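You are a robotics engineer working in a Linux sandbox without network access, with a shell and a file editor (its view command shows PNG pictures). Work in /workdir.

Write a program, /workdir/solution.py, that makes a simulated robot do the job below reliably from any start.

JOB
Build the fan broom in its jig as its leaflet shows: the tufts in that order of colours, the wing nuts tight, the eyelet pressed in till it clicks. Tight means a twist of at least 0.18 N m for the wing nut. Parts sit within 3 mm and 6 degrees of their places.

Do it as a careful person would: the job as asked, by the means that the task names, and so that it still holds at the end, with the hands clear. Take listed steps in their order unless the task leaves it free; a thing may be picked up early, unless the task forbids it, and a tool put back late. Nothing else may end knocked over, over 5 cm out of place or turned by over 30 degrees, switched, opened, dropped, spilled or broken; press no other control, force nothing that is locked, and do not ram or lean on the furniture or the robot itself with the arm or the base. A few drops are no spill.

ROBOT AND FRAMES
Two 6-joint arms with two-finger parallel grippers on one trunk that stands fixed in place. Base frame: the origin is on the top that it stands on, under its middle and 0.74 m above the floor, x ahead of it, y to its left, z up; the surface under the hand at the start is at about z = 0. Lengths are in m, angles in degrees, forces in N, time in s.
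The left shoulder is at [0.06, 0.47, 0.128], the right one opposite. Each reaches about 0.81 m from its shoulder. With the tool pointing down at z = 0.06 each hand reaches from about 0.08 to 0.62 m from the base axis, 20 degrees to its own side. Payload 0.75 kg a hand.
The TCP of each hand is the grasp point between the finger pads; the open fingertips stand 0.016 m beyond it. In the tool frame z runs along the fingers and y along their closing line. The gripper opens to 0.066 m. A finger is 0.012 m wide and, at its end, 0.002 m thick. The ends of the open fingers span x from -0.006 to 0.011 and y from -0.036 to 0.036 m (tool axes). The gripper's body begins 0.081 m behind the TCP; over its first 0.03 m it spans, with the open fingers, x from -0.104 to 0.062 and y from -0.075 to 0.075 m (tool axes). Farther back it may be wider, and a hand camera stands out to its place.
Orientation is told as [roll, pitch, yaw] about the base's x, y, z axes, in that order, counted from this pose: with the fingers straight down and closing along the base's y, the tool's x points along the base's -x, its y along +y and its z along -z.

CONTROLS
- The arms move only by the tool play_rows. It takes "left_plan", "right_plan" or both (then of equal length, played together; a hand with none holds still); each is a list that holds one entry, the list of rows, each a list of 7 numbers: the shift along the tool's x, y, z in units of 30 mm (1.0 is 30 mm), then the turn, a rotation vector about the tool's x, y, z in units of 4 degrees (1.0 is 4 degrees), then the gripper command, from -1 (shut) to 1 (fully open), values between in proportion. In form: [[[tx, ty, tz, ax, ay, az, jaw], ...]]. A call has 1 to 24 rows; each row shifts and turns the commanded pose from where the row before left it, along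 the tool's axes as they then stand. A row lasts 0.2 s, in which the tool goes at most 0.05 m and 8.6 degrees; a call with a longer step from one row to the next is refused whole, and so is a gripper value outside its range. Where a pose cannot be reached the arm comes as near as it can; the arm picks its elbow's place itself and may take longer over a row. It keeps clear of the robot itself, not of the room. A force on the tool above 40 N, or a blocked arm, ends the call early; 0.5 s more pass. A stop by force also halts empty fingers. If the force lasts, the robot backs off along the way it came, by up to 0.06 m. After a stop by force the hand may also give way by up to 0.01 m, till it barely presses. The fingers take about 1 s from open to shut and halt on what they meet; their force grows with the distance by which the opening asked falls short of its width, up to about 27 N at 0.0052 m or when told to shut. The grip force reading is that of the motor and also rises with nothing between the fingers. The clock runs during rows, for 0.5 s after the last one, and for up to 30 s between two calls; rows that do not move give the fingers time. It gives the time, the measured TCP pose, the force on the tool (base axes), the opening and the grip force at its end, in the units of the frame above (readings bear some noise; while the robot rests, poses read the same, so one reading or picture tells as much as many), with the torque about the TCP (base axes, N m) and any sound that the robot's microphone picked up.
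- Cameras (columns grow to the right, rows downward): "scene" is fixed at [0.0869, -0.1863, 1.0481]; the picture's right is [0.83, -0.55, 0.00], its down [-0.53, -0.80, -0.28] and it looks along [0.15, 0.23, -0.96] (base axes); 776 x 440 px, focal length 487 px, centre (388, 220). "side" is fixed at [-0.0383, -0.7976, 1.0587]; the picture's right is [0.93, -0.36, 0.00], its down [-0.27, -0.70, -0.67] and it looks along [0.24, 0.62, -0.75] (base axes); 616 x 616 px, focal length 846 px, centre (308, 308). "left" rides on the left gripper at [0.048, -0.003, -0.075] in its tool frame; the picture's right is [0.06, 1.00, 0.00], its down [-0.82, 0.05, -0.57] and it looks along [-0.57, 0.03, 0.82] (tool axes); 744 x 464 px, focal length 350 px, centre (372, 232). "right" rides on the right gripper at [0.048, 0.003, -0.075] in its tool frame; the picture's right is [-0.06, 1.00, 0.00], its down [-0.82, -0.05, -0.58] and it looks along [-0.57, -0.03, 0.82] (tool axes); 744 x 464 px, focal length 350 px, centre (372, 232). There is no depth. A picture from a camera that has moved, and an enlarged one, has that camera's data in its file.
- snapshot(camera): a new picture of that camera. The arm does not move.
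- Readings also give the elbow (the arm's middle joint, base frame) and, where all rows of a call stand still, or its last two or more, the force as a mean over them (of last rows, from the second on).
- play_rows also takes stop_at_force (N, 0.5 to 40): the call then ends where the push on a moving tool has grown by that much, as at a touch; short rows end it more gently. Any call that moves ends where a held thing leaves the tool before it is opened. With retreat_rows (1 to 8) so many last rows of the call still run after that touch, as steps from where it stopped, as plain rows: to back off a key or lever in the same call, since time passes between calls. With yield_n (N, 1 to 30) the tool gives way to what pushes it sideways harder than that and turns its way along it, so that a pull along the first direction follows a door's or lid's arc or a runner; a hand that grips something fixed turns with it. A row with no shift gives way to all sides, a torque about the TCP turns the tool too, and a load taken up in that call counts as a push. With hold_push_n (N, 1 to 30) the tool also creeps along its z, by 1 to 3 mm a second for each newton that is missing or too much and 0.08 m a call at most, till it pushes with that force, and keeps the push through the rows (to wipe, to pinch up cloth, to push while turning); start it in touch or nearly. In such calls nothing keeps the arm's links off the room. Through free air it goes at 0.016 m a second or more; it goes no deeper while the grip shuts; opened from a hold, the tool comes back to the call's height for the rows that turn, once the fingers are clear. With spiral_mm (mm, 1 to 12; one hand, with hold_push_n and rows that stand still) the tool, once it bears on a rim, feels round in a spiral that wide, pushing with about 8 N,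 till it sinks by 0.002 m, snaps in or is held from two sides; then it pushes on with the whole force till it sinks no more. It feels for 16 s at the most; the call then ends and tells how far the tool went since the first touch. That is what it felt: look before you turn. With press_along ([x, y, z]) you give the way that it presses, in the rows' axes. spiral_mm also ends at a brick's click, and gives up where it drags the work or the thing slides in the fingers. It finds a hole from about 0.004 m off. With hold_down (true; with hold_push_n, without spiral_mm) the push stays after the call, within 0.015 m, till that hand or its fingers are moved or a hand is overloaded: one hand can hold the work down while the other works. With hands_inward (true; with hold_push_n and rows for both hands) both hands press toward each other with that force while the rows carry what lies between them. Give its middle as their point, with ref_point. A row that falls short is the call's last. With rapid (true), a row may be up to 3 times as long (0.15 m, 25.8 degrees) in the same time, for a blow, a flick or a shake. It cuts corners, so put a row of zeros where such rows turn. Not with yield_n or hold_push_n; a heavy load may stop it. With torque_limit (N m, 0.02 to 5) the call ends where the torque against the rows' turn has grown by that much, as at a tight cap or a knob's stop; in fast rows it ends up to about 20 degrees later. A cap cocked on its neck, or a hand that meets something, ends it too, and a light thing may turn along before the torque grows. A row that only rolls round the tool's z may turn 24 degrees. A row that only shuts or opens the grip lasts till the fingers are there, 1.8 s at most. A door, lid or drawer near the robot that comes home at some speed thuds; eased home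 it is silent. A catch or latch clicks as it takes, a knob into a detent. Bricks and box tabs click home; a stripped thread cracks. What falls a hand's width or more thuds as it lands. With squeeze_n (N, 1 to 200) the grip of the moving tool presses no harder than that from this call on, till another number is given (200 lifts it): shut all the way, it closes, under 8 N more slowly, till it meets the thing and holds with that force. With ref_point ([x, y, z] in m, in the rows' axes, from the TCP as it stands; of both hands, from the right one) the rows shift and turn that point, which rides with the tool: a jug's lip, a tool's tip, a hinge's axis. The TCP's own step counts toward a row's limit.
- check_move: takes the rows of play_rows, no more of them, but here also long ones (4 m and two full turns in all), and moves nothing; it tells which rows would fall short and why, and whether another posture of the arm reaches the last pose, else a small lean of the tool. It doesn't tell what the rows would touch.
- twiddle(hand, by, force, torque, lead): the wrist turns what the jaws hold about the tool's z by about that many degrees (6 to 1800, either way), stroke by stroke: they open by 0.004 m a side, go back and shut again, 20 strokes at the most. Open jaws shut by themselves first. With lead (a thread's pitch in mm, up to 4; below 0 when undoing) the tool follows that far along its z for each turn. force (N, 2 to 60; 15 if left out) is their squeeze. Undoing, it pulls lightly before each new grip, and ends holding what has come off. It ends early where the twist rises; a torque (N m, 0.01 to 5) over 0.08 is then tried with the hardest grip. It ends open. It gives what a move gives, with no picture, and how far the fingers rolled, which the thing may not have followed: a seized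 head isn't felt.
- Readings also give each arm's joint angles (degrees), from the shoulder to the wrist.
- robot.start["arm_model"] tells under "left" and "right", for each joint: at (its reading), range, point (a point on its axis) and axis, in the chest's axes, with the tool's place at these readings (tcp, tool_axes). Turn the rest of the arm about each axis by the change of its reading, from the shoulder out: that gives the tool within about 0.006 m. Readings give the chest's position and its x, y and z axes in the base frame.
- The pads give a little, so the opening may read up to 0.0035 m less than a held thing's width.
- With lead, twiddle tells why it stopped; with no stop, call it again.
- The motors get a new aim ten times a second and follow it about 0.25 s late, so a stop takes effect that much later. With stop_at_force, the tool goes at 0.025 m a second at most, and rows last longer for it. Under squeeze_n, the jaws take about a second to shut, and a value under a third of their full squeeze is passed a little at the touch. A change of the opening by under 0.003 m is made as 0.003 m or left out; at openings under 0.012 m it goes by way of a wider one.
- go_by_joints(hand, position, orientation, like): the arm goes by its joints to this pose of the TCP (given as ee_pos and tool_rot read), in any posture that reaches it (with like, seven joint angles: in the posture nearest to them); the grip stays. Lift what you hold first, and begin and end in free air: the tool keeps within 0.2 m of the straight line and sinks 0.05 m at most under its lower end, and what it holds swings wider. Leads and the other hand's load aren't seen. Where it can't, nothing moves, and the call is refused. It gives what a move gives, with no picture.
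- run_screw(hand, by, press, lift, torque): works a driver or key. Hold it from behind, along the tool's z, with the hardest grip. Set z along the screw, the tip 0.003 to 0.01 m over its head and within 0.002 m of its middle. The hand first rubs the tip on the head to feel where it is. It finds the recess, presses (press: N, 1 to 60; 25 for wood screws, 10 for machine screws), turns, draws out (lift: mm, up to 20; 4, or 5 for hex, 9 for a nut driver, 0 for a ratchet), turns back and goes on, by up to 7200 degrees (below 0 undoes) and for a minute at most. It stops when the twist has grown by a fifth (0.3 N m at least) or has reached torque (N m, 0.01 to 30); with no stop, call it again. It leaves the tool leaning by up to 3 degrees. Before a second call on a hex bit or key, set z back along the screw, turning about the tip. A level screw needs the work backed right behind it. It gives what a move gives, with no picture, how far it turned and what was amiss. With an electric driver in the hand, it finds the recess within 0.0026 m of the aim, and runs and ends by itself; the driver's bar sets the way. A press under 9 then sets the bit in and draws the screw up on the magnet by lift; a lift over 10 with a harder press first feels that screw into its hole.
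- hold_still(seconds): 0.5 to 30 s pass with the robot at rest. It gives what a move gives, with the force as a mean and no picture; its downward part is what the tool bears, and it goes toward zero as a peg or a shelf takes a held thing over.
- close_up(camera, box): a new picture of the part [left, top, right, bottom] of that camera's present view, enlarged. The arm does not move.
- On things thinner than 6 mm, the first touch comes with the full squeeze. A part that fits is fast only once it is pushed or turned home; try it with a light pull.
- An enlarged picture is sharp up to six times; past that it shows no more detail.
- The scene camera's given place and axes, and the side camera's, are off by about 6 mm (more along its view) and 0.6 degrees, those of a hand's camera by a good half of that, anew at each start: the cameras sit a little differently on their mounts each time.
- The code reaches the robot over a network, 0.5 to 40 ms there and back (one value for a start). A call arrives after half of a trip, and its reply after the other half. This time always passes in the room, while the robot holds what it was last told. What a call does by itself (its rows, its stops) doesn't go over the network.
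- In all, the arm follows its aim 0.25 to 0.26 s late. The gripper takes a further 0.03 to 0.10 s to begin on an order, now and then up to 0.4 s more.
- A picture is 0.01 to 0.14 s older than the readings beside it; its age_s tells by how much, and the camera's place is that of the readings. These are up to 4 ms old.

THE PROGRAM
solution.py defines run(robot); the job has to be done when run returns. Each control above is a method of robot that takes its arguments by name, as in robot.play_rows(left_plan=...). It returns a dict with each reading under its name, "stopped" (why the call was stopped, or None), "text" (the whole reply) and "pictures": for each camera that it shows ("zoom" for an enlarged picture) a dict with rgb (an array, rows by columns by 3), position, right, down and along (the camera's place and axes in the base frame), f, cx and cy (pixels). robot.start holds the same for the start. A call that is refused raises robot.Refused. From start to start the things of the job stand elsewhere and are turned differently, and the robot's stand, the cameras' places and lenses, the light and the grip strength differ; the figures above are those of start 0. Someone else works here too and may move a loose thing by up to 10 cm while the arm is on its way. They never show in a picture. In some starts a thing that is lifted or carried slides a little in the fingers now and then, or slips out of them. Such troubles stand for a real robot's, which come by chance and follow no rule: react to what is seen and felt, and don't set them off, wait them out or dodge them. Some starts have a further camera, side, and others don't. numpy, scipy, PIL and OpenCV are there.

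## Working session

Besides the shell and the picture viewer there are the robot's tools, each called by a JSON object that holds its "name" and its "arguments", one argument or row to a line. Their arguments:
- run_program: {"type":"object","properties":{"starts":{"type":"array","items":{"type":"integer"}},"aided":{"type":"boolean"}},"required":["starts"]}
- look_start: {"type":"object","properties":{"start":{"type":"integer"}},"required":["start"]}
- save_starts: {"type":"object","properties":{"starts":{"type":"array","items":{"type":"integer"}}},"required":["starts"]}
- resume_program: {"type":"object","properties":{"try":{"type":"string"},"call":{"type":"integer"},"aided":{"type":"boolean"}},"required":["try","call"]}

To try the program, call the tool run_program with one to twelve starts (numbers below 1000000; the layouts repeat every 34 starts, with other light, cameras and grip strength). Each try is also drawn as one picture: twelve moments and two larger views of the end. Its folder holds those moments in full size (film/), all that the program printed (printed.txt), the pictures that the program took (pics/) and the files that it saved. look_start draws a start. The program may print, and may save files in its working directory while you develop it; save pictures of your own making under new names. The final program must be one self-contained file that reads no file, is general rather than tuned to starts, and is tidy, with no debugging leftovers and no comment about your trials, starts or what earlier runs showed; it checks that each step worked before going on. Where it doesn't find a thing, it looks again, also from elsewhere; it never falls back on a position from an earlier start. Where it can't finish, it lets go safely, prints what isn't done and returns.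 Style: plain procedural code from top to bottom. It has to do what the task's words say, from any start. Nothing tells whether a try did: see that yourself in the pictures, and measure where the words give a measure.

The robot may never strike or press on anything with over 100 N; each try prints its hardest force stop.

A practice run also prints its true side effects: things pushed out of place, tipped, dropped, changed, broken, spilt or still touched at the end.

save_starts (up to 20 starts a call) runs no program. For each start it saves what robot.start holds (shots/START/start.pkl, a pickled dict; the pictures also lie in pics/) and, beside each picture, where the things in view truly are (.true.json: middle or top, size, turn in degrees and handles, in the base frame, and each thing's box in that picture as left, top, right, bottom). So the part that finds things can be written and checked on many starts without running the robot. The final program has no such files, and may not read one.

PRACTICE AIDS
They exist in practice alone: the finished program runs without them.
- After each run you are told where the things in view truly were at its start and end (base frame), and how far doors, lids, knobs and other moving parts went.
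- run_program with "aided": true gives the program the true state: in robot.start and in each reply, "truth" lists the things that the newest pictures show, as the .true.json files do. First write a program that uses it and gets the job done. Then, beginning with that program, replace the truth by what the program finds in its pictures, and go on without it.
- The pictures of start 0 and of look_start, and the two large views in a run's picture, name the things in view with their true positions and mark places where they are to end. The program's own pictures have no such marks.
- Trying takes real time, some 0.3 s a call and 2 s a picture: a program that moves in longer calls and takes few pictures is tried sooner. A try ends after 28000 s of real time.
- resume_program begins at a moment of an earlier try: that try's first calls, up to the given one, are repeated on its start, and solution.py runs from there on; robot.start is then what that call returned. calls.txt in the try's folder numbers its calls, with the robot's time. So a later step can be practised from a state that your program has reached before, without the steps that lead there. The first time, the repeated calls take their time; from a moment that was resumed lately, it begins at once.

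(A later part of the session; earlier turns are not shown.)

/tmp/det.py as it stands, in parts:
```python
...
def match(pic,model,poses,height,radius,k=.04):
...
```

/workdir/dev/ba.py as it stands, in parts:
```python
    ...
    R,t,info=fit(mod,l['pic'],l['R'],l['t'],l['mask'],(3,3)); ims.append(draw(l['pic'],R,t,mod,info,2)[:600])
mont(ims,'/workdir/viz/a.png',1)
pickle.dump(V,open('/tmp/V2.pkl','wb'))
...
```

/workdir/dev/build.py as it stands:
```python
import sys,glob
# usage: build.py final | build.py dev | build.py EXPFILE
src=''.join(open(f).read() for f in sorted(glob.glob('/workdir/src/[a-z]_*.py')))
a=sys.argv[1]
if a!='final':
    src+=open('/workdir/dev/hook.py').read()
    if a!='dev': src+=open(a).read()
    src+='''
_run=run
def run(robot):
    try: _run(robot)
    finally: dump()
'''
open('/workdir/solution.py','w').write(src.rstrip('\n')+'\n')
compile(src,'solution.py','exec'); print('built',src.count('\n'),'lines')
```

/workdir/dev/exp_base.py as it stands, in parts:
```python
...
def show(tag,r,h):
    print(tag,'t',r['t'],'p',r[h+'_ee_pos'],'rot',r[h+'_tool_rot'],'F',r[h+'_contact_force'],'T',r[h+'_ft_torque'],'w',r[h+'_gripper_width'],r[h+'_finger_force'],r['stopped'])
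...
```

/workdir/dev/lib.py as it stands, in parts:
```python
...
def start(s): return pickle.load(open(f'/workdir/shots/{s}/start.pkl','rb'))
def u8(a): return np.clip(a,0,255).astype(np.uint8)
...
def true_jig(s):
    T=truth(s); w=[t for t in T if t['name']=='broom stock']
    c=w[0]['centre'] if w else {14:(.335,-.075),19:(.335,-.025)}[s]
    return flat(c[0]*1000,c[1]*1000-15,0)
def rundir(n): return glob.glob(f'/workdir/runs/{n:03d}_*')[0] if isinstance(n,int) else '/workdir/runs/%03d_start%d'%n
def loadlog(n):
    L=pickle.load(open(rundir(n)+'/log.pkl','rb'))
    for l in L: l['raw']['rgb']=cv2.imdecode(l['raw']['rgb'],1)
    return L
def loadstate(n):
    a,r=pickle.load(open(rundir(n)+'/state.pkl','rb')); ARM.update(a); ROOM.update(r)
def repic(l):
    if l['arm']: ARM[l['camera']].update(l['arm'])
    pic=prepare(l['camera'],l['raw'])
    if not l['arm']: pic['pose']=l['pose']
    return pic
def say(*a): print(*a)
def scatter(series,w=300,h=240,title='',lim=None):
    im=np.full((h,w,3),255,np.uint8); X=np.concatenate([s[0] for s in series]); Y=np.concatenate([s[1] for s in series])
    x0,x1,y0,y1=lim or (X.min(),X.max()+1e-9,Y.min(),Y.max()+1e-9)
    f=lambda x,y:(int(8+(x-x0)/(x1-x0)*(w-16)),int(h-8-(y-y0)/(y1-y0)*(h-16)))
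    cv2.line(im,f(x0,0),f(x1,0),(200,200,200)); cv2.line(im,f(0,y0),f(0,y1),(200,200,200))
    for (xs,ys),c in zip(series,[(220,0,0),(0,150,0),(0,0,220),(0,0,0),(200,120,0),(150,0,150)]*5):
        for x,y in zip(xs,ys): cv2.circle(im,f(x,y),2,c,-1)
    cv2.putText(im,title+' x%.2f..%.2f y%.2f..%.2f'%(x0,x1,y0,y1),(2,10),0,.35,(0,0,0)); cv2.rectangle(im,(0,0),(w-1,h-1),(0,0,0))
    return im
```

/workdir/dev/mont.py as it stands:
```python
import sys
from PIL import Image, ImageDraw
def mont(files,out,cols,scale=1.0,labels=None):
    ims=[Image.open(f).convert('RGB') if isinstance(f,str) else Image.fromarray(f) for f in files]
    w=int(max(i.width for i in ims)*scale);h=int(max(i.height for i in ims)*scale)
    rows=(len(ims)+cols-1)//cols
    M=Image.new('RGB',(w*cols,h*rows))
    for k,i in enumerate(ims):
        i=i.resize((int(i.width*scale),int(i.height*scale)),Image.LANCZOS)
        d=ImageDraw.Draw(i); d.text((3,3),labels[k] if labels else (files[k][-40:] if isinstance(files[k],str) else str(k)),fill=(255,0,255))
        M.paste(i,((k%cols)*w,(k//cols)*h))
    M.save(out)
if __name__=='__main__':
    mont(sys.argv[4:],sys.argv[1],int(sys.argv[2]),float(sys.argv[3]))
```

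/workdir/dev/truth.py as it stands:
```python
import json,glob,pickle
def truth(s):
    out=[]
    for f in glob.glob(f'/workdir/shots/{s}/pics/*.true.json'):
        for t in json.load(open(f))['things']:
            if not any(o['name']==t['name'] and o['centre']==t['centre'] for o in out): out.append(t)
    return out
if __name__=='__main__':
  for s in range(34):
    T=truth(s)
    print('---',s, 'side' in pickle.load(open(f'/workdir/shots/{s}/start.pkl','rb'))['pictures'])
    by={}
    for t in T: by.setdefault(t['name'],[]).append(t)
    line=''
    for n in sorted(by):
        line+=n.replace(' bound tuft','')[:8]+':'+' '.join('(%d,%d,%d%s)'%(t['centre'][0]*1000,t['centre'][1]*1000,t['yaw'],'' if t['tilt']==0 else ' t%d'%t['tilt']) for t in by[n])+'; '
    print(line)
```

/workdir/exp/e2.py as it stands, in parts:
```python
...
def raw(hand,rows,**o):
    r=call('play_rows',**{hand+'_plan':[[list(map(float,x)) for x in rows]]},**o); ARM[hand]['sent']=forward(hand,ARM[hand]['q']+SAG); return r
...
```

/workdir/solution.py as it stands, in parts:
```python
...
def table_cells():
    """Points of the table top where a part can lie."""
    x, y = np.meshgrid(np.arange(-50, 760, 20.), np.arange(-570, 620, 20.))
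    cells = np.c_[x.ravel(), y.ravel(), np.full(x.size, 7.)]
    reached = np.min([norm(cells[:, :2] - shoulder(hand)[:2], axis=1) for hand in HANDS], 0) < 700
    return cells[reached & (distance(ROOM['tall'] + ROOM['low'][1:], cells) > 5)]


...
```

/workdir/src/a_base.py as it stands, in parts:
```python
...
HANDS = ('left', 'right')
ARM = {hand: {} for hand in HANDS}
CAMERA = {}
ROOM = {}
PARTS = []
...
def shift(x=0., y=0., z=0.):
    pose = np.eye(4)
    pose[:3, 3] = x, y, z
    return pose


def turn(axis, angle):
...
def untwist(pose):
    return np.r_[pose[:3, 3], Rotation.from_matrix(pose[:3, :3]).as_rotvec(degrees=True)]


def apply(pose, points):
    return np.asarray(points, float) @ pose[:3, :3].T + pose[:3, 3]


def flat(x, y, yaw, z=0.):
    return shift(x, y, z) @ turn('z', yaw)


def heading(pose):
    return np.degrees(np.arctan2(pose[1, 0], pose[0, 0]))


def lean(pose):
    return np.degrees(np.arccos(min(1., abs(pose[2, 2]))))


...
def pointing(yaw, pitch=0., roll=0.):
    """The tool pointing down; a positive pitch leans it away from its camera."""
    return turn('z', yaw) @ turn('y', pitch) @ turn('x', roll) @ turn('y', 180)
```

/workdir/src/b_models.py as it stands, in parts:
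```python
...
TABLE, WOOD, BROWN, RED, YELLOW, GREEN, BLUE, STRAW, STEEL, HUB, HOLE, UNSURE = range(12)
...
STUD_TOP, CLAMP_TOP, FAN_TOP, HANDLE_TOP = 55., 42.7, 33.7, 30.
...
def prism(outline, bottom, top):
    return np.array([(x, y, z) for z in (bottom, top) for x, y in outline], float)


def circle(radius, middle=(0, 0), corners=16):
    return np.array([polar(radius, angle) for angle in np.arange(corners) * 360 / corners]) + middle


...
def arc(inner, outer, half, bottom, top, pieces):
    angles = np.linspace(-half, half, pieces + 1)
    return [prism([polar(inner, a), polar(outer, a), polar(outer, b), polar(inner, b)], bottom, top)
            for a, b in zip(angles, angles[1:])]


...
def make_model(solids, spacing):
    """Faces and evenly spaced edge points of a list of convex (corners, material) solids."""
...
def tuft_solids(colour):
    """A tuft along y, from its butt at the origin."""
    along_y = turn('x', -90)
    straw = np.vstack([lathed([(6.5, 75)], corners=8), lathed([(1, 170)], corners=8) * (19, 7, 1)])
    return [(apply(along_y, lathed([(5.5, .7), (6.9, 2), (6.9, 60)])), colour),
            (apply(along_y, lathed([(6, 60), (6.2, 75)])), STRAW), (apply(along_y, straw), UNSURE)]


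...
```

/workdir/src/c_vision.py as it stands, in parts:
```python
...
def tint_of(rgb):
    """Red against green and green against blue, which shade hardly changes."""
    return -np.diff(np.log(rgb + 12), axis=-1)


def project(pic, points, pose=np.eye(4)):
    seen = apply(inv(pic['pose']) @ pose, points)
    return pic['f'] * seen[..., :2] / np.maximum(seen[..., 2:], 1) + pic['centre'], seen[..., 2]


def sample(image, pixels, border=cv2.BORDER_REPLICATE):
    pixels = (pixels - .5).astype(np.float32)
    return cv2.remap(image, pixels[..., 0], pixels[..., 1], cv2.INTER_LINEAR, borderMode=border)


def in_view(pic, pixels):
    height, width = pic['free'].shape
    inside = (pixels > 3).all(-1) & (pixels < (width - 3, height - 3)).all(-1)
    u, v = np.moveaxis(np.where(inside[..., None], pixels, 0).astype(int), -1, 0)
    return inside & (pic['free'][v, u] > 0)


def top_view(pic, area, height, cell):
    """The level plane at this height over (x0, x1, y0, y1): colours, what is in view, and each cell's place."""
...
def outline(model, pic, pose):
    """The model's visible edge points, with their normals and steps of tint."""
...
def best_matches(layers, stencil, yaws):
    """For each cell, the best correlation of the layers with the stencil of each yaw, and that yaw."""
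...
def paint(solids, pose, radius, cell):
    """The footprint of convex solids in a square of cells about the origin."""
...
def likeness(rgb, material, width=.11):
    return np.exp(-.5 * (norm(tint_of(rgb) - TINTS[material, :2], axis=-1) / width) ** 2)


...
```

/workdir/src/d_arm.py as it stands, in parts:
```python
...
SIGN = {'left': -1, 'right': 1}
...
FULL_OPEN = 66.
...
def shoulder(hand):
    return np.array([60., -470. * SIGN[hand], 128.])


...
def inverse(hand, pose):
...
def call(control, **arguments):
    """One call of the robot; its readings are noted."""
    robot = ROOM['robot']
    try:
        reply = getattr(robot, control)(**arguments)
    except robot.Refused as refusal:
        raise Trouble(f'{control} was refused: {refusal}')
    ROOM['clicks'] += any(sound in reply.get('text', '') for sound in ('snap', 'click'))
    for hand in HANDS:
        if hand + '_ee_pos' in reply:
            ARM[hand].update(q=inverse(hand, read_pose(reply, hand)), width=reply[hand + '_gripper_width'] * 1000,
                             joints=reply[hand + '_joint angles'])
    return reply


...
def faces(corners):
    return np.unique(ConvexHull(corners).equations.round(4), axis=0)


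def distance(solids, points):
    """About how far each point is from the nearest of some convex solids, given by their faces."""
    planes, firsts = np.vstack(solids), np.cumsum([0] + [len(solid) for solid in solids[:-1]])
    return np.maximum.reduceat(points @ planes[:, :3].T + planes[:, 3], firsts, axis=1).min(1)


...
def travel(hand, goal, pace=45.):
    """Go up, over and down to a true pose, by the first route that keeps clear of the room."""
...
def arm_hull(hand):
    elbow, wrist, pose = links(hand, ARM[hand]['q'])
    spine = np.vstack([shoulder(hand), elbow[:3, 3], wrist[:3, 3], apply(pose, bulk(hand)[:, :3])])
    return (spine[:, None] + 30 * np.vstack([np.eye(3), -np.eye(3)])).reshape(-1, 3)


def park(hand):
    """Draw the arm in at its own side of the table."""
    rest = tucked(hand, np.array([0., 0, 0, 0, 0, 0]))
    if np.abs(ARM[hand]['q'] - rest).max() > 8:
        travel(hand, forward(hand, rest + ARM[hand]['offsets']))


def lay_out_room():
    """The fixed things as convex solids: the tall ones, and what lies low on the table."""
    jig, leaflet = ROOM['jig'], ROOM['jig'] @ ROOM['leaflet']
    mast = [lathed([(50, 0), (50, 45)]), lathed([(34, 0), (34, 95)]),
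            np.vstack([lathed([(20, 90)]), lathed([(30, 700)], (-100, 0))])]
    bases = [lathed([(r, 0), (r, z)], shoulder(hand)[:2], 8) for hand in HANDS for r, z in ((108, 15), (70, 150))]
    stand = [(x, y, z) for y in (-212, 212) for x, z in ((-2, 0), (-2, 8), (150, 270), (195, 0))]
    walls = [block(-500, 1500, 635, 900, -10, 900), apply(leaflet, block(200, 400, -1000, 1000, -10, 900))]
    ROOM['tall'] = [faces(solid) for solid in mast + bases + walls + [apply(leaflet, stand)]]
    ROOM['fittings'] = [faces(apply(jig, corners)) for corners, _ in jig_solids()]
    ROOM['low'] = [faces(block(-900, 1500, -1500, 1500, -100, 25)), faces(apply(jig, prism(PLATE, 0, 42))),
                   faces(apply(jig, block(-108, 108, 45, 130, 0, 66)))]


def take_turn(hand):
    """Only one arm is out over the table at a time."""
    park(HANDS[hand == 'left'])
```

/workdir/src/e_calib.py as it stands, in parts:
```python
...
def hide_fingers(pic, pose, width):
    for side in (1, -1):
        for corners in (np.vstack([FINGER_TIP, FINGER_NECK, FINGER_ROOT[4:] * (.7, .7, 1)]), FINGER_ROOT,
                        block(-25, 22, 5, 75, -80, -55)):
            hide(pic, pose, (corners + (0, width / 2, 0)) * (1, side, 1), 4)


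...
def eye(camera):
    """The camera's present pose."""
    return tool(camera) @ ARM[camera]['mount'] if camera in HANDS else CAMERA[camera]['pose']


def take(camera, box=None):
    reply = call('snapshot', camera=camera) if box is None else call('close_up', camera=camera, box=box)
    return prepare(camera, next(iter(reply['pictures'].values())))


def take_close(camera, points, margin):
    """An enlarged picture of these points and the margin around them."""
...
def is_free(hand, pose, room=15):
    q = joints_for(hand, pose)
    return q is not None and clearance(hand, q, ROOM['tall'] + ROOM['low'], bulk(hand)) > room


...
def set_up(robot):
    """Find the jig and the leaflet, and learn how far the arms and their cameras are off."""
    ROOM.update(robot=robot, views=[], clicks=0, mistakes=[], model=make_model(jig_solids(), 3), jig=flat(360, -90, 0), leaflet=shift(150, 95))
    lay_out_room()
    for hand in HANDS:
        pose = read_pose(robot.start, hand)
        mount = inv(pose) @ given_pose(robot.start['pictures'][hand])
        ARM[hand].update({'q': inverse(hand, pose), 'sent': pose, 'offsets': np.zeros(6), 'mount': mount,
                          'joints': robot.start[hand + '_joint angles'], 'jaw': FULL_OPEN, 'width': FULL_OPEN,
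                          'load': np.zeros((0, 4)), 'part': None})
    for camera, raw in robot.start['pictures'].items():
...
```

```bash
cd /workdir && python3 - <<'E'
def sub(f,a,b):
    s=open(f).read(); assert s.count(a)==1,(f,a); open(f,'w').write(s.replace(a,b))
sub('src/d_arm.py',"""    ROOM['clicks'] += any(sound in reply.get('text', '') for sound in ('snap', 'click'))
""","""    ROOM['heard'] += ''.join(line for line in reply.get('text', '').splitlines() if line.startswith('heard'))
""")
sub('src/e_calib.py',"clicks=0,","heard='',")
E
cat > src/f_search.py <<'E'
# ---------------------------------------------------------------- recognising the parts

SHAPES = {'clamp': clamp_solids, 'washer': washer_solids, 'nut': nut_solids, 'eyelet': eyelet_solids}
MIDDLE = {'tuft': (0, 30, 0), 'clamp': (0, 101, 4.5), 'washer': (0, 0, 1.3), 'nut': (0, 0, 10), 'eyelet': (0, 0, 14)}
METAL = ('washer', 'nut', 'eyelet')
# The ways a part can rest on a level face, each with the span of headings over which it looks different.
RESTS = {'tuft': [(shift(0, -30, 7), 360)], 'clamp': [(shift(0, -101), 360)], 'washer': [(np.eye(4), 1)],
         'nut': [(np.eye(4), 180), (shift(0, 10, 7) @ turn('x', 90), 360)],
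         'eyelet': [(np.eye(4), 1), (shift(0, 14, 11.5) @ turn('x', 90), 360), (shift(z=21) @ turn('x', 180), 1)]}


def make_part(kind, colour=None):
    solids = tuft_solids(colour) if kind == 'tuft' else SHAPES[kind]()
    model = make_model(solids, {'tuft': 2, 'clamp': 3}.get(kind, 1))
    pieces = {'tuft': [corners for corners, _ in solids], 'clamp': arc(73, 129, 54, 0, 9, 4)}.get(kind, [model['corners']])
    return dict(kind=kind, colour=colour, solids=solids, model=model, pieces=pieces, pose=None, last=None, done=False)


def middle_of(part, pose=None):
    return apply(part['pose'] if pose is None else pose, MIDDLE[part['kind']])


def alike(part, pose):
    """The poses in which the part looks the same as in this one."""
    step = {'washer': 15, 'eyelet': 15, 'nut': 180}.get(part['kind'], 360)
    return [pose @ turn('z', angle) for angle in range(0, 360, step)]


def hulls(parts):
    return [faces(apply(part['pose'], piece)) for part in parts if part['pose'] is not None for piece in part['pieces']]


def floors(point):
    """The heights of the level faces on which a thing near this point may lie."""
    solids = ROOM['fittings'] + hulls(part for part in PARTS if part['done'] and part['kind'] == 'clamp')
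    heights = [z for z in (12, HANDLE_TOP, CLAMP_TOP) if distance(solids, np.array([(*point[:2], z - 1)]))[0] < 9]
    return heights + [0] * bool(distance(solids, np.array([(*point[:2], 11)]))[0] > -1)


def on_level(pic, pixels, height):
    """Where the rays through these pixels meet the level plane at this height."""
    rays = np.c_[(pixels - pic['centre']) / pic['f'], np.ones(len(pixels))] @ pic['pose'][:3, :3].T
    return pic['pose'][:3, 3] + rays * (height - pic['pose'][2, 3]) / rays[:, 2:]


def edge_field(rgb, seen, softness):
    """Each cell's edge as a complex number: up to 1 long, at twice the angle of the edge's normal."""
    down, across = np.gradient(np.log(cv2.GaussianBlur(rgb, (0, 0), .6) + 12), axis=(0, 1))
    field = ((across + 1j * down) ** 2).sum(2)
    return field / (np.abs(field) + softness ** 2) * cv2.erode(seen.astype(np.uint8), np.ones((3, 3)))


def standouts(pic, area, height):
    """Small grey things with edges in many directions, the plainest first."""
    rgb, seen, places = top_view(pic, area, height, 2)
    field = edge_field(rgb, seen, .08) * likeness(cv2.GaussianBlur(rgb, (0, 0), 1), STEEL, .12)
    size, real, imaginary = (cv2.GaussianBlur(np.float32(a), (0, 0), 4) for a in (np.abs(field), field.real, field.imag))
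    score = size - np.hypot(real, imaginary)
    peaks = (score == cv2.dilate(score, np.ones((13, 13)))) & (score > .08)
    return places[peaks][np.argsort(-score[peaks])]


def spot_metal(pic, part, point, radius):
    """The best match of a metal part's outline near this point, as (score, pose)."""
    best, whole = (0., None), dict(pic, free=np.ones_like(pic['free']))
    span, size = radius + 28, 2 * radius + 1
    for floor in floors(point):
        x, y, z = on_level(pic, project(pic, point[None])[0], floor + 8)[0]
        field = edge_field(*top_view(pic, (x - span, x + span + .5, y - span, y + span + .5), z, 1)[:2], .04)
        for pose in (flat(x, y, yaw, floor) @ rest for rest, yaws in RESTS[part['kind']] for yaw in range(0, yaws, 10)):
            points, normals, _ = outline(part['model'], whole, pose)
            if len(points) > 10:
                pixels = project(pic, points, pose)[0]
                at, ahead = (on_level(pic, p, z) @ (1, 1j, 0) - x - 1j * y for p in (pixels, pixels + normals[:, ::-1] * (1, -1)))
                columns, rows = (np.clip(a.round(), -28, 28).astype(int) + 28 for a in (at.real, at.imag))
                weights = -np.exp(-2j * np.angle(ahead - at)) / len(points)
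                score = sum((field[v:v + size, u:u + size] * w).real for u, v, w in zip(columns, rows, weights))
                v, u = np.unravel_index(score.argmax(), score.shape)
                best = max(best, (score[v, u], shift(u - radius, v - radius) @ pose), key=lambda match: match[0])
    return best


def spot_coloured(pic, part, area, floor=0):
    """Matches of a tuft's binding or of the clamp by their colour, as (score, pose), the best first."""
    colour, rest, cell = part['solids'][0][1], RESTS[part['kind']][0][0], 2.5
    coloured = [corners for corners, material in part['solids'] if material == colour]
    radius = norm(apply(rest, np.vstack(coloured))[:, :2], axis=1).max() + 14
    rgb, seen, places = top_view(pic, np.add(area, np.array([-1, 1, -1, 1]) * radius), floor + 8, cell)

    def stencil(yaw):
        inner = paint(coloured, turn('z', yaw) @ rest, radius, cell)
        around = cv2.dilate(inner, np.ones((9, 9))) - cv2.dilate(inner, np.ones((3, 3)))
        inner = cv2.erode(inner, np.ones((2, 2)))
        return [inner / inner.sum() - around / around.sum()]

    score, yaws = best_matches([likeness(rgb, colour, .17) * seen], stencil, range(0, 360, 5))
    score *= ((places[..., :2] >= area[::2]) & (places[..., :2] <= area[1::2])).all(2)
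    while score.max() > .35:
        peak = np.unravel_index(score.argmax(), score.shape)
        poses = [flat(*places[peak][:2], yaws[peak] + flip, floor) @ rest for flip in (0, 180)]
        yield score[peak], max(poses, key=lambda pose: straw_at(pic, pose)) if part['kind'] == 'tuft' else poses[0]
        score[norm(places - places[peak], axis=2) < radius] = 0


def straw_at(pic, pose):
    """How much yellower the picture is where a tuft in this pose has its straw than on either side of it."""
    points = np.array([[(x, y, 3) for y in range(66, 100, 2)] for x in (-18, -3, 0, 3, 18)], float)
    pixels = project(pic, points, pose)[0]
    tints = np.clip(tint_of(sample(pic['rgb'], pixels)).sum(2), -.1, .5)
    return np.where(in_view(pic, pixels[2]), tints[1:4].mean(0) - tints[::4].min(0), .05).mean()


def fit_part(pic, part, guess, doubt):
    """A part's pose fitted to the picture, and the share of its outline that fits."""
    middle = middle_of(part, guess)
    scale = pic['f'] / project(pic, middle)[1]
    reaches = [int(max(3, doubt * scale * share)) for share in (2, 1.2, .6, .3)] + [3]
    pose, share, count, _ = fit_model(part['model'], [pic], guess, (doubt, doubt, 2, 2, 2, 2 * doubt), reaches, shift(*middle))
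    return pose, share * (count > 20)


def is_dark(pic, part, pose):
    """Whether the part is much darker than what lies around it, as the eyelet is."""
    corners, middle = apply(pose, part['model']['corners']), middle_of(part, pose)
    inner, outer = (sample(pic['rgb'], project(pic, points[None])[0]).mean(2)
                    for points in (middle + (corners - middle) * .8, np.c_[circle(32, middle[:2], 32), np.zeros(32)]))
    return np.median(inner) < .5 * np.median(outer)


def recognise(pic, point, radius, parts):
    """Which of these metal parts is near this point, as (part, pose), or (None, None)."""
    best = (0., None, None)
    for part in {part['kind']: part for part in parts[::-1]}.values():
        score, pose = spot_metal(pic, part, point, radius)
        if score > .3 and is_dark(pic, part, pose) == (part['kind'] == 'eyelet'):
            pose, share = fit_part(pic, part, pose, 2)
            best = max(best, (score + share, part, pose), key=lambda match: match[0])
    return best[1:] if best[0] > 1. else (None, None)


# ---------------------------------------------------------------- searching the table

def table_cells():
    """Points of the table top where a part can lie."""
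    x, y = np.meshgrid(np.arange(-90, 760, 20.), np.arange(-570, 620, 20.))
    cells = np.c_[x.ravel(), y.ravel(), np.full(x.size, 9.)]
    reached = np.min([norm(cells[:, :2] - shoulder(hand)[:2], axis=1) for hand in HANDS], 0) < 720
    return cells[reached & (distance(ROOM['tall'], cells) > 0)]


def in_sight(lens, points, solids):
    """Which points the camera sees well, from above and past these solids."""
    pixels, depth = project(lens, points)
    rays = lens['pose'][:3, 3] - points
    good = in_view(lens, pixels) & (depth > 20) & (norm(rays[:, :2], axis=1) < 1.2 * rays[:, 2])
    for share in (0, .05, .12, .25, .5):
        good[good] = distance(solids, points[good] + rays[good] * share) > 0
    return good


def scan(camera, cells):
    """Take a picture and enter the missing parts that it shows among these cells; gives the cells that it showed."""
    pic = take(camera)
    screens = ROOM['tall'] + [faces(arm_hull(hand)) for hand in HANDS if hand != camera]
    shown = in_sight(pic, cells, screens)
    if not shown.any():
        return shown
    area = np.c_[cells[shown, :2].min(0) - 15, cells[shown, :2].max(0) + 15].ravel()

    def is_new(point, kind):
        known = hulls(part for part in PARTS if not part['done'] or kind == part['kind'])
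        return (norm(cells[:, :2] - point[:2], axis=1).min() < 25 and in_sight(pic, point[None], screens)[0]
                and all(norm(point[:2] - place[:2]) > 12 for what, place in ROOM['mistakes'] if what == kind)
                and (not known or distance(known, point[None])[0] > 2))

    for part in sorted(missing('clamp', 'tuft'), key=lambda part: part['kind']):
        part['pose'] = next((pose for score, pose in spot_coloured(pic, part, area)
                             if score > .5 and is_new(middle_of(part, pose), part['kind'])), None)
    closes = []
    for point in [point for point in standouts(pic, area, 9) if is_new(point, None)][:30]:
        if missing(*METAL) and is_new(point, None):
            around = point + prism(circle(32, corners=4), 0, 0)
            if not any(in_view(close, project(close, around)[0]).all() for close in closes):
                closes.append(take_close(camera, around, 8))
            close = max(closes, key=lambda close: in_view(close, project(close, around)[0]).sum())
            part, pose = recognise(close, point, 14, missing(*METAL))
            if part is not None and is_new(middle_of(part, pose), part['kind']):
                part['pose'] = pose
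    return shown


def missing(*kinds):
    return [part for part in PARTS if part['pose'] is None and part['kind'] in kinds]


def sweep(cells, height):
    """Bring a hand's camera over these cells, view by view; gives that hand each time."""
    views = []
    for hand in HANDS:
        lens = dict(CAMERA[hand], pose=ARM[hand]['mount'], free=CAMERA[hand]['free'].copy())
        hide_fingers(lens, np.eye(4), FULL_OPEN)
        lens['free'] = cv2.erode(lens['free'], np.ones((61, 61)), borderValue=0)
        for angle, radius, turned, pitch in itertools.product(range(-60, 125, 15), (220, 320, 420, 500), (0, 90, -90), (0, 22)):
            pose = flat(*shoulder(hand)[:2], angle * SIGN[hand], height) @ shift(radius) @ pointing(turned, pitch)
            if is_free(hand, pose, 25):
                views.append((hand, pose, in_sight(dict(lens, pose=pose @ ARM[hand]['mount']), cells, ROOM['tall'])))
    left, chosen = np.ones(len(cells), bool), []
    while views:
        hand, pose, seen = max(views, key=lambda view: (view[2] & left).sum())
        if (seen & left).sum() < 4:
            break
        left &= ~seen
        chosen.append((hand, pose))
    for hand in sorted(HANDS, key=lambda hand: (hand == 'left') != bool(missing('tuft'))):
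        for pose in [pose for who, pose in chosen if who == hand]:
            ARM[hand]['jaw'] = FULL_OPEN
            take_turn(hand)
            travel(hand, pose)
            yield hand


def cameras(near):
    """Ever new views of the table as (camera, cells): around a point first, then from the fixed cameras, then all over."""
    cells = table_cells()
    if near is not None:
        around = cells[norm(cells[:, :2] - near[:2], axis=1) < 135]
        yield from ((hand, around) for hand in sweep(around, 170))
    cells = cells[distance(ROOM['low'][1:], cells) > 0]
    for hand in HANDS:
        park(hand)
    yield from ((camera, cells) for camera in ROOM['fixed'])
    yield from ((hand, cells) for hand in sweep(cells, 260))


def search(parts, near=None):
    """Look till these parts are found."""
    for camera, cells in cameras(near):
        scan(camera, cells)
        if all(part['pose'] is not None for part in parts):
            return True
    ROOM['mistakes'] = []
    return False


E
cat > src/g_handle.py <<'E'
E
cat > dev/hook.py <<'E'

# ================= DEV HOOKS =================
import pickle as _pk, time as _time, sys as _sys, os as _os, re as _re
LOG=[]; CALLS=[]; _T0=_time.time()
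np.set_printoptions(precision=2,suppress=True,linewidth=200)
_call=call
def call(control,**a):
    moment(); t=_time.time(); reply=_call(control,**a)
    ROOM['after']={h:(ARM[h]['sent'],ARM[h]['jaw']) for h in HANDS}
    ROOM['t']=reply.get('t',ROOM.get('t',0)); ROOM['reply']=reply
    if 'truth' in reply: ROOM['truth']=reply['truth']
    CALLS.append((control,_time.time()-t,{h:(ARM[h]['q'].copy(),inverse(h,ARM[h]['sent'])) for h in HANDS},[k[:-5] for k in a if k.endswith('_plan')],reply.get('stopped'),{h:reply.get(h+'_contact_force',[0]*3)+reply.get(h+'_ft_torque',[0]*3) for h in HANDS},_stack()))
    if reply.get('stopped'): say('STOP',reply['stopped'][:110],_stack()[:3])
    for l in reply.get('text','').splitlines():
        if l.startswith('heard'): say(l)
    return reply
_LOGF=open('log.txt','w')
def say(*a): print('[%d t%.0f p%d]'%(len(CALLS),ROOM.get('t',0),len(LOG)),*a,flush=True,file=_LOGF)
def _stack():
    f=_sys._getframe(2); tag=[]
    while f and len(tag)<7:
        if f.f_code.co_name not in('traced','_run') and f.f_code.co_name[0]!='<': tag.append(f.f_code.co_name)
        f=f.f_back
    return tag
_prepare=prepare
def prepare(camera,raw):
    pic=_prepare(camera,raw); r=dict(raw); r['rgb']=cv2.imencode('.png',np.asarray(raw['rgb']))[1]
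    LOG.append(dict(camera=camera,raw=r,pose=pic['pose'],gains=CAMERA[camera]['gains'],stack=_stack(),call=len(CALLS),truth=ROOM.get('truth'),
        arm={k:v for k,v in ARM[camera].items() if k!='part'} if camera in HANDS else None,jig=ROOM.get('jig'),fits=[]))
    pic['log']=LOG[-1]
    return pic
_fit=fit_model
def fit_model(model,pics,guess,doubt,reaches,frame=None,edges=outline):
    out=_fit(model,pics,guess,doubt,reaches,frame,edges); fr=guess if frame is None else frame
    name=next(((p['kind'],p['colour']) for p in PARTS if p['model']['planes'] is model.get('planes')),('jig',None)); who=_stack()
    for pic in pics:
        if 'log' in pic: pic['log']['fits'].append(dict(name=name,who=who[:2],guess=guess,pose=out[0],share=out[1],points=model['points']))
    if 'set_up' not in who: say('  fit',who[0],name[0],'%.2f'%out[1],out[2],untwist(inv(fr)@out[0]@inv(guess)@fr).round(1))
    return out
def trace(name,show):
    f=globals().get(name)
    if f is None: return
    def traced(*a,**k):
        t=_time.process_time()
        try: out=f(*a,**k)
        except Trouble as e: say(name,'TROUBLE',e); raise
        s=show(out,*a,**k)
        if s is not None: say(name,*s,*(['cpu %.1f'%(_time.process_time()-t)] if _time.process_time()-t>2 else []))
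        return out
    globals()[name]=traced
def where(p): return None if p['pose'] is None else (middle_of(p).round().astype(int).tolist(),round(heading(p['pose'])),round(lean(p['pose'])))
trace('spot_metal',lambda o,pic,part,point,r:(part['kind'],'%.2f'%o[0],point.round()) if o[0]>.3 else None)
trace('scan',lambda o,cam,cells:(cam,'missing',[p['kind'] for p in PARTS if p['pose'] is None]))
trace('search',lambda o,parts,near=None:(o,[(p['kind'],where(p)) for p in parts]))
MOMENTS={}
def moment():
    arms={h:dict(ARM[h]) for h in HANDS}
    for h,(s,j) in ROOM.get('after',{}).items(): arms[h].update(sent=s,jaw=j)
    idx={h:[i for i,p in enumerate(PARTS) if p is arms[h].get('part')] for h in HANDS}
    MOMENTS['%.2f'%ROOM.get('t',0)]=(arms,{k:v for k,v in ROOM.items() if k not in('robot','reply','truth')},[dict(p) for p in PARTS],len(CALLS),idx,{c:dict(v) for c,v in CAMERA.items()})
def dump():
    moment(); _pk.dump(MOMENTS,open('moments.pkl','wb'))
    _pk.dump(LOG,open('log.pkl','wb')); _pk.dump(CALLS,open('calls.pkl','wb'))
    _pk.dump((ARM,{k:v for k,v in ROOM.items() if k not in('robot','reply')},CAMERA,PARTS),open('state.pkl','wb'))
    say('real %.0f s, in calls %.0f s'%(_time.time()-_T0,sum(c[1] for c in CALLS)))
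START=int((_re.findall(r'start(\d+)',_os.getcwd()) or [-1])[-1])
def tell_truth(word):
    J=[t for t in ROOM.get('truth') or [] if word in t['name']]
    h=ROOM.get('near'); J=[t for t in J if h is None or norm(np.array(t['centre'][:2])*1000-h)<40]
    say('TRUTH',[(t['name'][:6],t['centre'],t['yaw'],t['tilt'],t['foot_top_z']) for t in J])
def restore(robot,run=None):
    if not robot.start.get('t',0)>0: return False
    import glob
    for f in sorted(glob.glob('/workdir/runs/%s_start%d/moments.pkl'%('%03d'%run if run else '*',START)))[::-1]:
        M=_pk.load(open(f,'rb')); k=min(M,key=lambda k:abs(float(k)-robot.start['t']))
        if abs(float(k)-robot.start['t'])<.45: break
    else: raise Exception('no moment %s'%robot.start['t'])
    a,r,p,n,idx,cams=M[k]
    ARM.update(a); ROOM.update(r,robot=robot,reply=robot.start); PARTS[:]=p; CALLS[:]=[('x',0,None,[],None)]*n; CAMERA.update(cams)
    for q in PARTS: q.update({k:v for k,v in make_part(q['kind'],q['colour']).items() if k in('solids','model','pieces')})
    for h in HANDS: ARM[h]['part']=PARTS[idx[h][0]] if idx[h] else None
    say('restored from',f); return True
E
cat > exp/s1.py <<'E'
def run(robot):
    set_up(robot)
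    PARTS[:]=[make_part('tuft',c) for c in (BLUE,YELLOW,YELLOW,RED,RED,GREEN,GREEN)]+[make_part(k) for k in ['clamp']+['washer']*3+['nut']*3+['eyelet']]
    search(PARTS)
E
python3 - <<'E'
s=open('/workdir/dev/lib.py').read()
a=s.index('def loadstate'); b=s.index('def say')
s=s[:a]+'''def loadstate(n):
    a,r,c,p=pickle.load(open(rundir(n)+'/state.pkl','rb')); ARM.update(a); ROOM.update(r); CAMERA.update(c); PARTS[:]=p
def repic(l):
    if l['arm']: ARM[l['camera']].update(l['arm'])
    CAMERA.setdefault(l['camera'],dict(pose=l['pose']))['gains']=l['gains']
    pic=prepare(l['camera'],l['raw']); pic['pose']=l['pose']
    return pic
COLS=dict(red=RED,yellow=YELLOW,green=GREEN,blue=BLUE)
def tpose(t):
    n=t['name'].split()[-1]; x,y,z=np.array(t['centre'])*1000; a=t['yaw']
    if n=='nut': return flat(x,y,a,7)@turn('x',90)@shift(z=-10) if t['tilt']>45 else flat(x,y,a,z-10)
    if n=='washer': return flat(x,y,0,12)
    if n=='eyelet': return flat(x,y,0,0)
    if n=='bar': return flat(x,y,a+90)@shift(0,-86)
    return flat(x,y,a+90,7)@shift(0,-83.5)
def true_parts(s):
    out=[]
    for t in truth(s%34):
        n=t['name'].split()[-1]
        if n in('nut','washer','eyelet','bar','tuft'):
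            p=dict(_PT.setdefault((n,t['name']),None) or make_part({'bar':'clamp'}.get(n,n),COLS.get(t['name'].split()[0]))); _PT[n,t['name']]=dict(p); p['pose']=tpose(t); out.append(p)
    return out
_PT={}
'''+s[b:]
open('/workdir/dev/lib.py','w').write(s)
E
python3 dev/build.py exp/s1.py
```

```text
built 1188 lines
```

{"name": "run_program", "arguments": {
  "starts": [0,3,6,9],
  "aided": true
}}

```text
start 0: the program ran to its end; ended at 62 s after 37 calls; force stops 0; side effects: none; picture: runs/028_start0/film.png
truly, at the start (base frame, m): green bound tuft middle [0.311, 0.245, 0.007], turned 174.0 degrees; red bound tuft middle [0.452, 0.36, 0.007], turned -94.0 degrees; yellow bound tuft middle [0.131, 0.218, 0.007], turned 93.0 degrees; blue bound tuft middle [0.389, 0.374, 0.007], turned -90.0 degrees; yellow bound tuft middle [0.545, 0.387, 0.007], turned -101.0 degrees; red bound tuft middle [0.277, 0.397, 0.007], turned -91.0 degrees; green bound tuft middle [0.335, 0.374, 0.007], turned -90.0 degrees; clamp bar middle [0.251, -0.31, 0.005], turned -88.0 degrees; washer middle [0.46, -0.105, 0.013], turned -90.0 degrees; washer middle [0.46, -0.16, 0.013], turned -90.0 degrees; washer middle [0.459, -0.205, 0.013], turned -94.0 degrees; wing nut middle [0.135, 0.074, 0.007], turned 103.0 degrees; wing nut middle [0.411, -0.309, 0.007], turned -142.0 degrees; wing nut middle [0.189, -0.013, 0.007], turned 151.0 degrees; hanging eyelet middle [0.316, -0.199, 0.011], turned 12.0 degrees; broom stock middle [0.335, -0.025, 0.033], turned -90.0 degrees
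truly, at the end (base frame, m): green bound tuft middle [0.311, 0.245, 0.007], turned 174.0 degrees; red bound tuft middle [0.452, 0.36, 0.007], turned -94.0 degrees; yellow bound tuft middle [0.131, 0.218, 0.007], turned 93.0 degrees; blue bound tuft middle [0.389, 0.374, 0.007], turned -90.0 degrees; yellow bound tuft middle [0.545, 0.387, 0.007], turned -101.0 degrees; red bound tuft middle [0.277, 0.397, 0.007], turned -91.0 degrees; green bound tuft middle [0.335, 0.374, 0.007], turned -90.0 degrees; clamp bar middle [0.251, -0.31, 0.005], turned -88.0 degrees; washer middle [0.46, -0.105, 0.013], turned -90.0 degrees; washer middle [0.46, -0.16, 0.013], turned -90.0 degrees; washer middle [0.459, -0.205, 0.013], turned -94.0 degrees; wing nut middle [0.135, 0.074, 0.007], turned 103.0 degrees; wing nut middle [0.411, -0.309, 0.007], turned -142.0 degrees; wing nut middle [0.189, -0.013, 0.007], turned 151.0 degrees; hanging eyelet middle [0.316, -0.199, 0.011], turned 12.0 degrees; top flange middle [0.325, -0.64, 0.009], turned -90.0 degrees

start 3: the program ran to its end; ended at 70 s after 43 calls; force stops 0; side effects: none; picture: runs/028_start3/film.png
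truly, at the start (base frame, m): green bound tuft middle [0.281, 0.274, 0.007], turned -90.0 degrees; red bound tuft middle [0.399, 0.271, 0.007], turned -97.0 degrees; yellow bound tuft middle [0.093, -0.085, 0.007], turned 86.0 degrees; blue bound tuft middle [0.325, 0.134, 0.007], turned 12.0 degrees; yellow bound tuft middle [0.576, 0.371, 0.007], turned -90.0 degrees; red bound tuft middle [0.107, 0.233, 0.007], turned -78.0 degrees; green bound tuft middle [0.207, 0.293, 0.007], turned -97.0 degrees; clamp bar middle [0.341, -0.495, 0.005], turned 106.0 degrees; washer middle [0.46, -0.205, 0.013], turned -90.0 degrees; washer middle [0.462, -0.264, 0.013], turned -94.0 degrees; washer middle [0.46, -0.315, 0.013], turned -90.0 degrees; wing nut middle [0.419, -0.38, 0.007], turned -62.0 degrees; wing nut middle [0.165, -0.124, 0.007], turned -119.0 degrees; wing nut middle [0.014, -0.256, 0.007], turned 100.0 degrees; hanging eyelet middle [0.24, -0.314, 0.011], turned -49.0 degrees; broom stock middle [0.335, -0.125, 0.033], turned -90.0 degrees
truly, at the end (base frame, m): green bound tuft middle [0.281, 0.274, 0.007], turned -90.0 degrees; red bound tuft middle [0.399, 0.271, 0.007], turned -97.0 degrees; yellow bound tuft middle [0.093, -0.085, 0.007], turned 86.0 degrees; blue bound tuft middle [0.325, 0.134, 0.007], turned 12.0 degrees; yellow bound tuft middle [0.576, 0.371, 0.007], turned -90.0 degrees; red bound tuft middle [0.107, 0.233, 0.007], turned -78.0 degrees; green bound tuft middle [0.207, 0.293, 0.007], turned -97.0 degrees; clamp bar middle [0.341, -0.495, 0.005], turned 106.0 degrees; washer middle [0.46, -0.205, 0.013], turned -90.0 degrees; washer middle [0.462, -0.264, 0.013], turned -94.0 degrees; washer middle [0.46, -0.315, 0.013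], turned -90.0 degrees; wing nut middle [0.419, -0.38, 0.007], turned -62.0 degrees; wing nut middle [0.165, -0.124, 0.007], turned -119.0 degrees; wing nut middle [0.014, -0.256, 0.007], turned 100.0 degrees; hanging eyelet middle [0.24, -0.314, 0.011], turned -49.0 degrees; top flange middle [0.325, -0.74, 0.009], turned -90.0 degrees

start 6: the program ran to its end; ended at 73 s after 51 calls; force stops 0; side effects: none; picture: runs/028_start6/film.png
truly, at the start (base frame, m): green bound tuft middle [0.357, 0.245, 0.007], turned -70.0 degrees; red bound tuft middle [0.504, 0.261, 0.007], turned 98.0 degrees; yellow bound tuft middle [0.191, 0.349, 0.007], turned -107.0 degrees; blue bound tuft middle [0.439, 0.324, 0.007], turned -90.0 degrees; yellow bound tuft middle [0.637, 0.382, 0.007], turned -44.0 degrees; red bound tuft middle [0.139, -0.059, 0.007], turned 135.0 degrees; green bound tuft middle [0.094, 0.118, 0.007], turned -12.0 degrees; clamp bar middle [0.361, -0.425, 0.005], turned -141.0 degrees; washer middle [0.51, -0.155, 0.013], turned -90.0 degrees; washer middle [0.51, -0.21, 0.013], turned -90.0 degrees; washer middle [0.51, -0.265, 0.013], turned -90.0 degrees; wing nut middle [0.275, -0.278, 0.007], turned -54.0 degrees; wing nut middle [0.248, 0.125, 0.007], turned 140.0 degrees; wing nut middle [0.15, -0.321, 0.007], turned 160.0 degrees; hanging eyelet middle [0.354, -0.24, 0.011], turned -128.0 degrees; broom stock middle [0.385, -0.075, 0.033], turned -90.0 degrees
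truly, at the end (base frame, m): green bound tuft middle [0.357, 0.245, 0.007], turned -70.0 degrees; red bound tuft middle [0.504, 0.261, 0.007], turned 98.0 degrees; yellow bound tuft middle [0.191, 0.349, 0.007], turned -107.0 degrees; blue bound tuft middle [0.439, 0.324, 0.007], turned -90.0 degrees; yellow bound tuft middle [0.637, 0.382, 0.007], turned -44.0 degrees; red bound tuft middle [0.139, -0.059, 0.007], turned 135.0 degrees; green bound tuft middle [0.094, 0.118, 0.007], turned -12.0 degrees; clamp bar middle [0.361, -0.425, 0.005], turned -141.0 degrees; washer middle [0.51, -0.155, 0.013], turned -90.0 degrees; washer middle [0.51, -0.21, 0.013], turned -90.0 degrees; washer middle [0.51, -0.265, 0.013], turned -90.0 degrees; wing nut middle [0.275, -0.278, 0.007], turned -54.0 degrees; wing nut middle [0.248, 0.125, 0.007], turned 140.0 degrees; wing nut middle [0.15, -0.321, 0.007], turned 160.0 degrees; hanging eyelet middle [0.354, -0.24, 0.011], turned -128.0 degrees; top flange middle [0.375, -0.69, 0.009], turned -90.0 degrees

start 9: the program ran to its end; ended at 71 s after 44 calls; force stops 0; side effects: none; picture: runs/028_start9/film.png
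truly, at the start (base frame, m): green bound tuft middle [0.331, 0.324, 0.007], turned -90.0 degrees; red bound tuft middle [0.456, 0.351, 0.007], turned -83.0 degrees; yellow bound tuft middle [0.15, 0.217, 0.007], turned 119.0 degrees; blue bound tuft middle [0.451, 0.181, 0.007], turned 171.0 degrees; yellow bound tuft middle [0.614, 0.366, 0.007], turned -135.0 degrees; red bound tuft middle [0.257, 0.291, 0.007], turned -79.0 degrees; green bound tuft middle [0.39, 0.335, 0.007], turned -87.0 degrees; clamp bar middle [0.294, -0.402, 0.005], turned 103.0 degrees; washer middle [0.51, -0.155, 0.013], turned -90.0 degrees; washer middle [0.51, -0.221, 0.013], turned -93.0 degrees; washer middle [0.51, -0.265, 0.013], turned -90.0 degrees; wing nut middle [0.206, 0.095, 0.007], turned -146.0 degrees; wing nut middle [0.222, -0.222, 0.007], turned 133.0 degrees; wing nut middle [0.395, -0.262, 0.007], turned 71.0 degrees; hanging eyelet middle [0.547, -0.343, 0.011], turned -95.0 degrees; broom stock middle [0.385, -0.075, 0.033], turned -90.0 degrees
truly, at the end (base frame, m): green bound tuft middle [0.331, 0.324, 0.007], turned -90.0 degrees; red bound tuft middle [0.456, 0.351, 0.007], turned -83.0 degrees; yellow bound tuft middle [0.15, 0.217, 0.007], turned 119.0 degrees; blue bound tuft middle [0.451, 0.181, 0.007], turned 171.0 degrees; yellow bound tuft middle [0.614, 0.366, 0.007], turned -135.0 degrees; red bound tuft middle [0.257, 0.291, 0.007], turned -79.0 degrees; green bound tuft middle [0.39, 0.335, 0.007], turned -87.0 degrees; clamp bar middle [0.294, -0.402, 0.005], turned 103.0 degrees; washer middle [0.51, -0.155, 0.013], turned -90.0 degrees; washer middle [0.51, -0.221, 0.013], turned -93.0 degrees; washer middle [0.51, -0.265, 0.013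], turned -90.0 degrees; wing nut middle [0.206, 0.095, 0.007], turned -146.0 degrees; wing nut middle [0.222, -0.222, 0.007], turned 133.0 degrees; wing nut middle [0.395, -0.262, 0.007], turned 71.0 degrees; hanging eyelet middle [0.547, -0.343, 0.011], turned -95.0 degrees; top flange middle [0.375, -0.69, 0.009], turned -90.0 degrees
```

```bash
cd /workdir && cat > dev/ev_search.py <<'E'
exec(open('/workdir/dev/lib.py').read())
for d in sorted(glob.glob('/workdir/runs/%03d_start*'%int(sys.argv[1]))):
    s=int(d.split('start')[-1]); loadstate((int(sys.argv[1]),s)); T=true_parts(s); out=[]
    for p in PARTS:
        if p['pose'] is None: out.append(p['kind']+':none'); continue
        t=min((t for t in T if (t['kind'],t['colour'])==(p['kind'],p['colour'])),key=lambda t:norm(middle_of(t)-middle_of(p)))
        e=middle_of(p)-middle_of(t); a=min(norm(untwist(inv(q)@p['pose'])[3:]) for q in alike(t,t['pose']))
        out.append('%s%s:%.0f/%.0f'%('!!' if norm(e)>10 or a>15 else '',p['kind'][0],norm(e),a))
    L=open(d+'/log.txt').read().splitlines()
    print(s,' '.join(out),'scans',sum('] scan' in l for l in L),L[-1])
E
python3 dev/ev_search.py 28; cut -c1-150 runs/028_start6/log.txt | head -70;  python3 - <<'E'
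exec(open('/workdir/dev/lib.py').read())
print(sorted(round(min(apply(inv(true_jig(s))@p['pose'],p['model']['corners'])[:,1].min() for p in true_parts(s))) for s in range(34))[:8])
E
```

```text
0 t:4/5 t:6/4 t:6/2 t:7/1 t:6/4 t:5/4 t:5/5 c:2/2 !!w:12/1 !!w:12/1 !!w:13/1 n:0/1 n:3/1 n:3/1 e:1/0 scans 1 [37 t48 p19] real 75 s, in calls 41 s
3 t:3/3 t:6/5 t:4/1 t:5/3 t:6/3 t:6/2 t:6/5 c:4/1 !!w:13/1 !!w:13/1 !!w:13/1 n:2/1 n:3/1 n:3/1 e:2/1 scans 2 [43 t57 p24] real 83 s, in calls 48 s
6 t:4/0 t:3/1 t:6/3 t:5/2 t:6/0 t:6/2 t:5/0 c:7/1 !!w:12/1 !!w:13/0 !!w:13/0 n:4/1 n:4/1 n:4/7 e:4/1 scans 1 [51 t59 p28] real 83 s, in calls 50 s
9 t:6/1 t:4/0 t:7/1 t:7/3 t:7/1 t:8/2 t:6/5 c:4/2 w:3/1 w:4/1 !!w:13/1 n:4/1 n:4/1 n:4/2 e:3/0 scans 1 [44 t58 p23] real 81 s, in calls 47 s
[37 t59 p14] spot_metal eyelet 0.88 [ 357. -243.    9.]
[37 t59 p14]   fit fit_part eyelet 0.95 72 [-0.3 -0.3 -0.  -0.1  0.8  0.1]
[37 t59 p14] spot_metal nut 0.45 [ 357. -243.    9.]
[37 t59 p14] spot_metal washer 0.94 [ 357. -243.    9.]
[38 t59 p15] spot_metal nut 0.71 [ 147. -319.    9.]
[38 t59 p15]   fit fit_part nut 0.96 102 [-0.2  0.8 -0.2 -0.9 -0.1 -0.7]
[38 t59 p15] spot_metal washer 0.49 [ 147. -319.    9.]
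[38 t59 p15]   fit fit_part washer 0.43 22 [-0.6 -0.7  0.  -0.   0.2 -0.6]
[39 t59 p16] spot_metal nut 0.59 [239. 113.   9.]
[39 t59 p16]   fit fit_part nut 0.68 90 [ 0.2 -0.6 -0.3  0.4 -1.1 -0.1]
[39 t59 p16] spot_metal washer 0.38 [239. 113.   9.]
[39 t59 p16]   fit fit_part washer 0.38 20 [ 0.4 -1.1 -0.2  0.1 -0.1 -0. ]
[40 t59 p17] spot_metal nut 0.36 [ 67. 603.   9.]
[40 t59 p17]   fit fit_part nut 0.28 33 [ 0.3  1.5  0.9  0.4 -2.   0.9]
[41 t59 p18] spot_metal nut 0.61 [ 273. -277.    9.]
[41 t59 p18]   fit fit_part nut 0.58 64 [ 0.4 -0.2 -0.   1.  -0.7 -7.5]
[41 t59 p18] spot_metal washer 0.46 [ 273. -277.    9.]
[41 t59 p18]   fit fit_part washer 0.51 26 [-0.9 -2.6 -0.  -0.2  0.1 -0.1]
[43 t59 p20] spot_metal washer 0.31 [ 77. 103.   9.]
[43 t59 p20]   fit fit_part washer 0.22 11 [ 0.9 -0.5 -0.  -0.  -0.  -0.2]
[44 t59 p21] spot_metal washer 0.87 [ 515. -157.    9.]
[44 t59 p21]   fit fit_part washer 1.00 53 [ 0.3  0.   0.2 -0.3 -1.3 -0.4]
[45 t59 p22] spot_metal washer 0.90 [ 519. -265.    9.]
[45 t59 p22]   fit fit_part washer 0.87 53 [ 0.4  0.6 -0.1 -0.3  0.2 -0. ]
[50 t59 p27] spot_metal washer 0.39 [-73.   5.   9.]
[50 t59 p27]   fit fit_part washer 0.27 15 [ 0.  -0.7 -0.1  0.   0.   0.6]
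[51 t59 p28] spot_metal washer 0.91 [ 501. -215.    9.]
[51 t59 p28]   fit fit_part washer 0.92 55 [ 0.5  0.4 -0.  -0.2  0.1  0.2]
[51 t59 p28] scan scene missing [] cpu 13.5
[51 t59 p28] search True [('tuft', ([435, 270, 7], 0, 0)), ('tuft', ([673, 343, 7], 45, 0)), ('tuft', ([170, 295, 7], -20, 0)), ('tuft', ([493, 310, 7
[51 t59 p28] real 83 s, in calls 50 s
[-486, -447, -445, -442, -437, -425, -423, -420]
```

```bash
cd /workdir && cat > /tmp/v.py <<'E'
exec(open('/workdir/dev/lib.py').read())
ims=[]
for s in (0,6):
    L=loadlog((28,s)); loadstate((28,s))
    l=[l for l in L if l['camera']=='scene' and l['stack'][1]=='scan'][0]; pic=repic(l)
    rgb,seen,pl=top_view(pic,(-150,800,-900,650),5,2); im=u8(rgb*seen[...,None])[::-1].copy(); ims.append(im)
mont(ims,'viz/a.png',2,1.)
E
python3 /tmp/v.py
```

```text
(no output)
```

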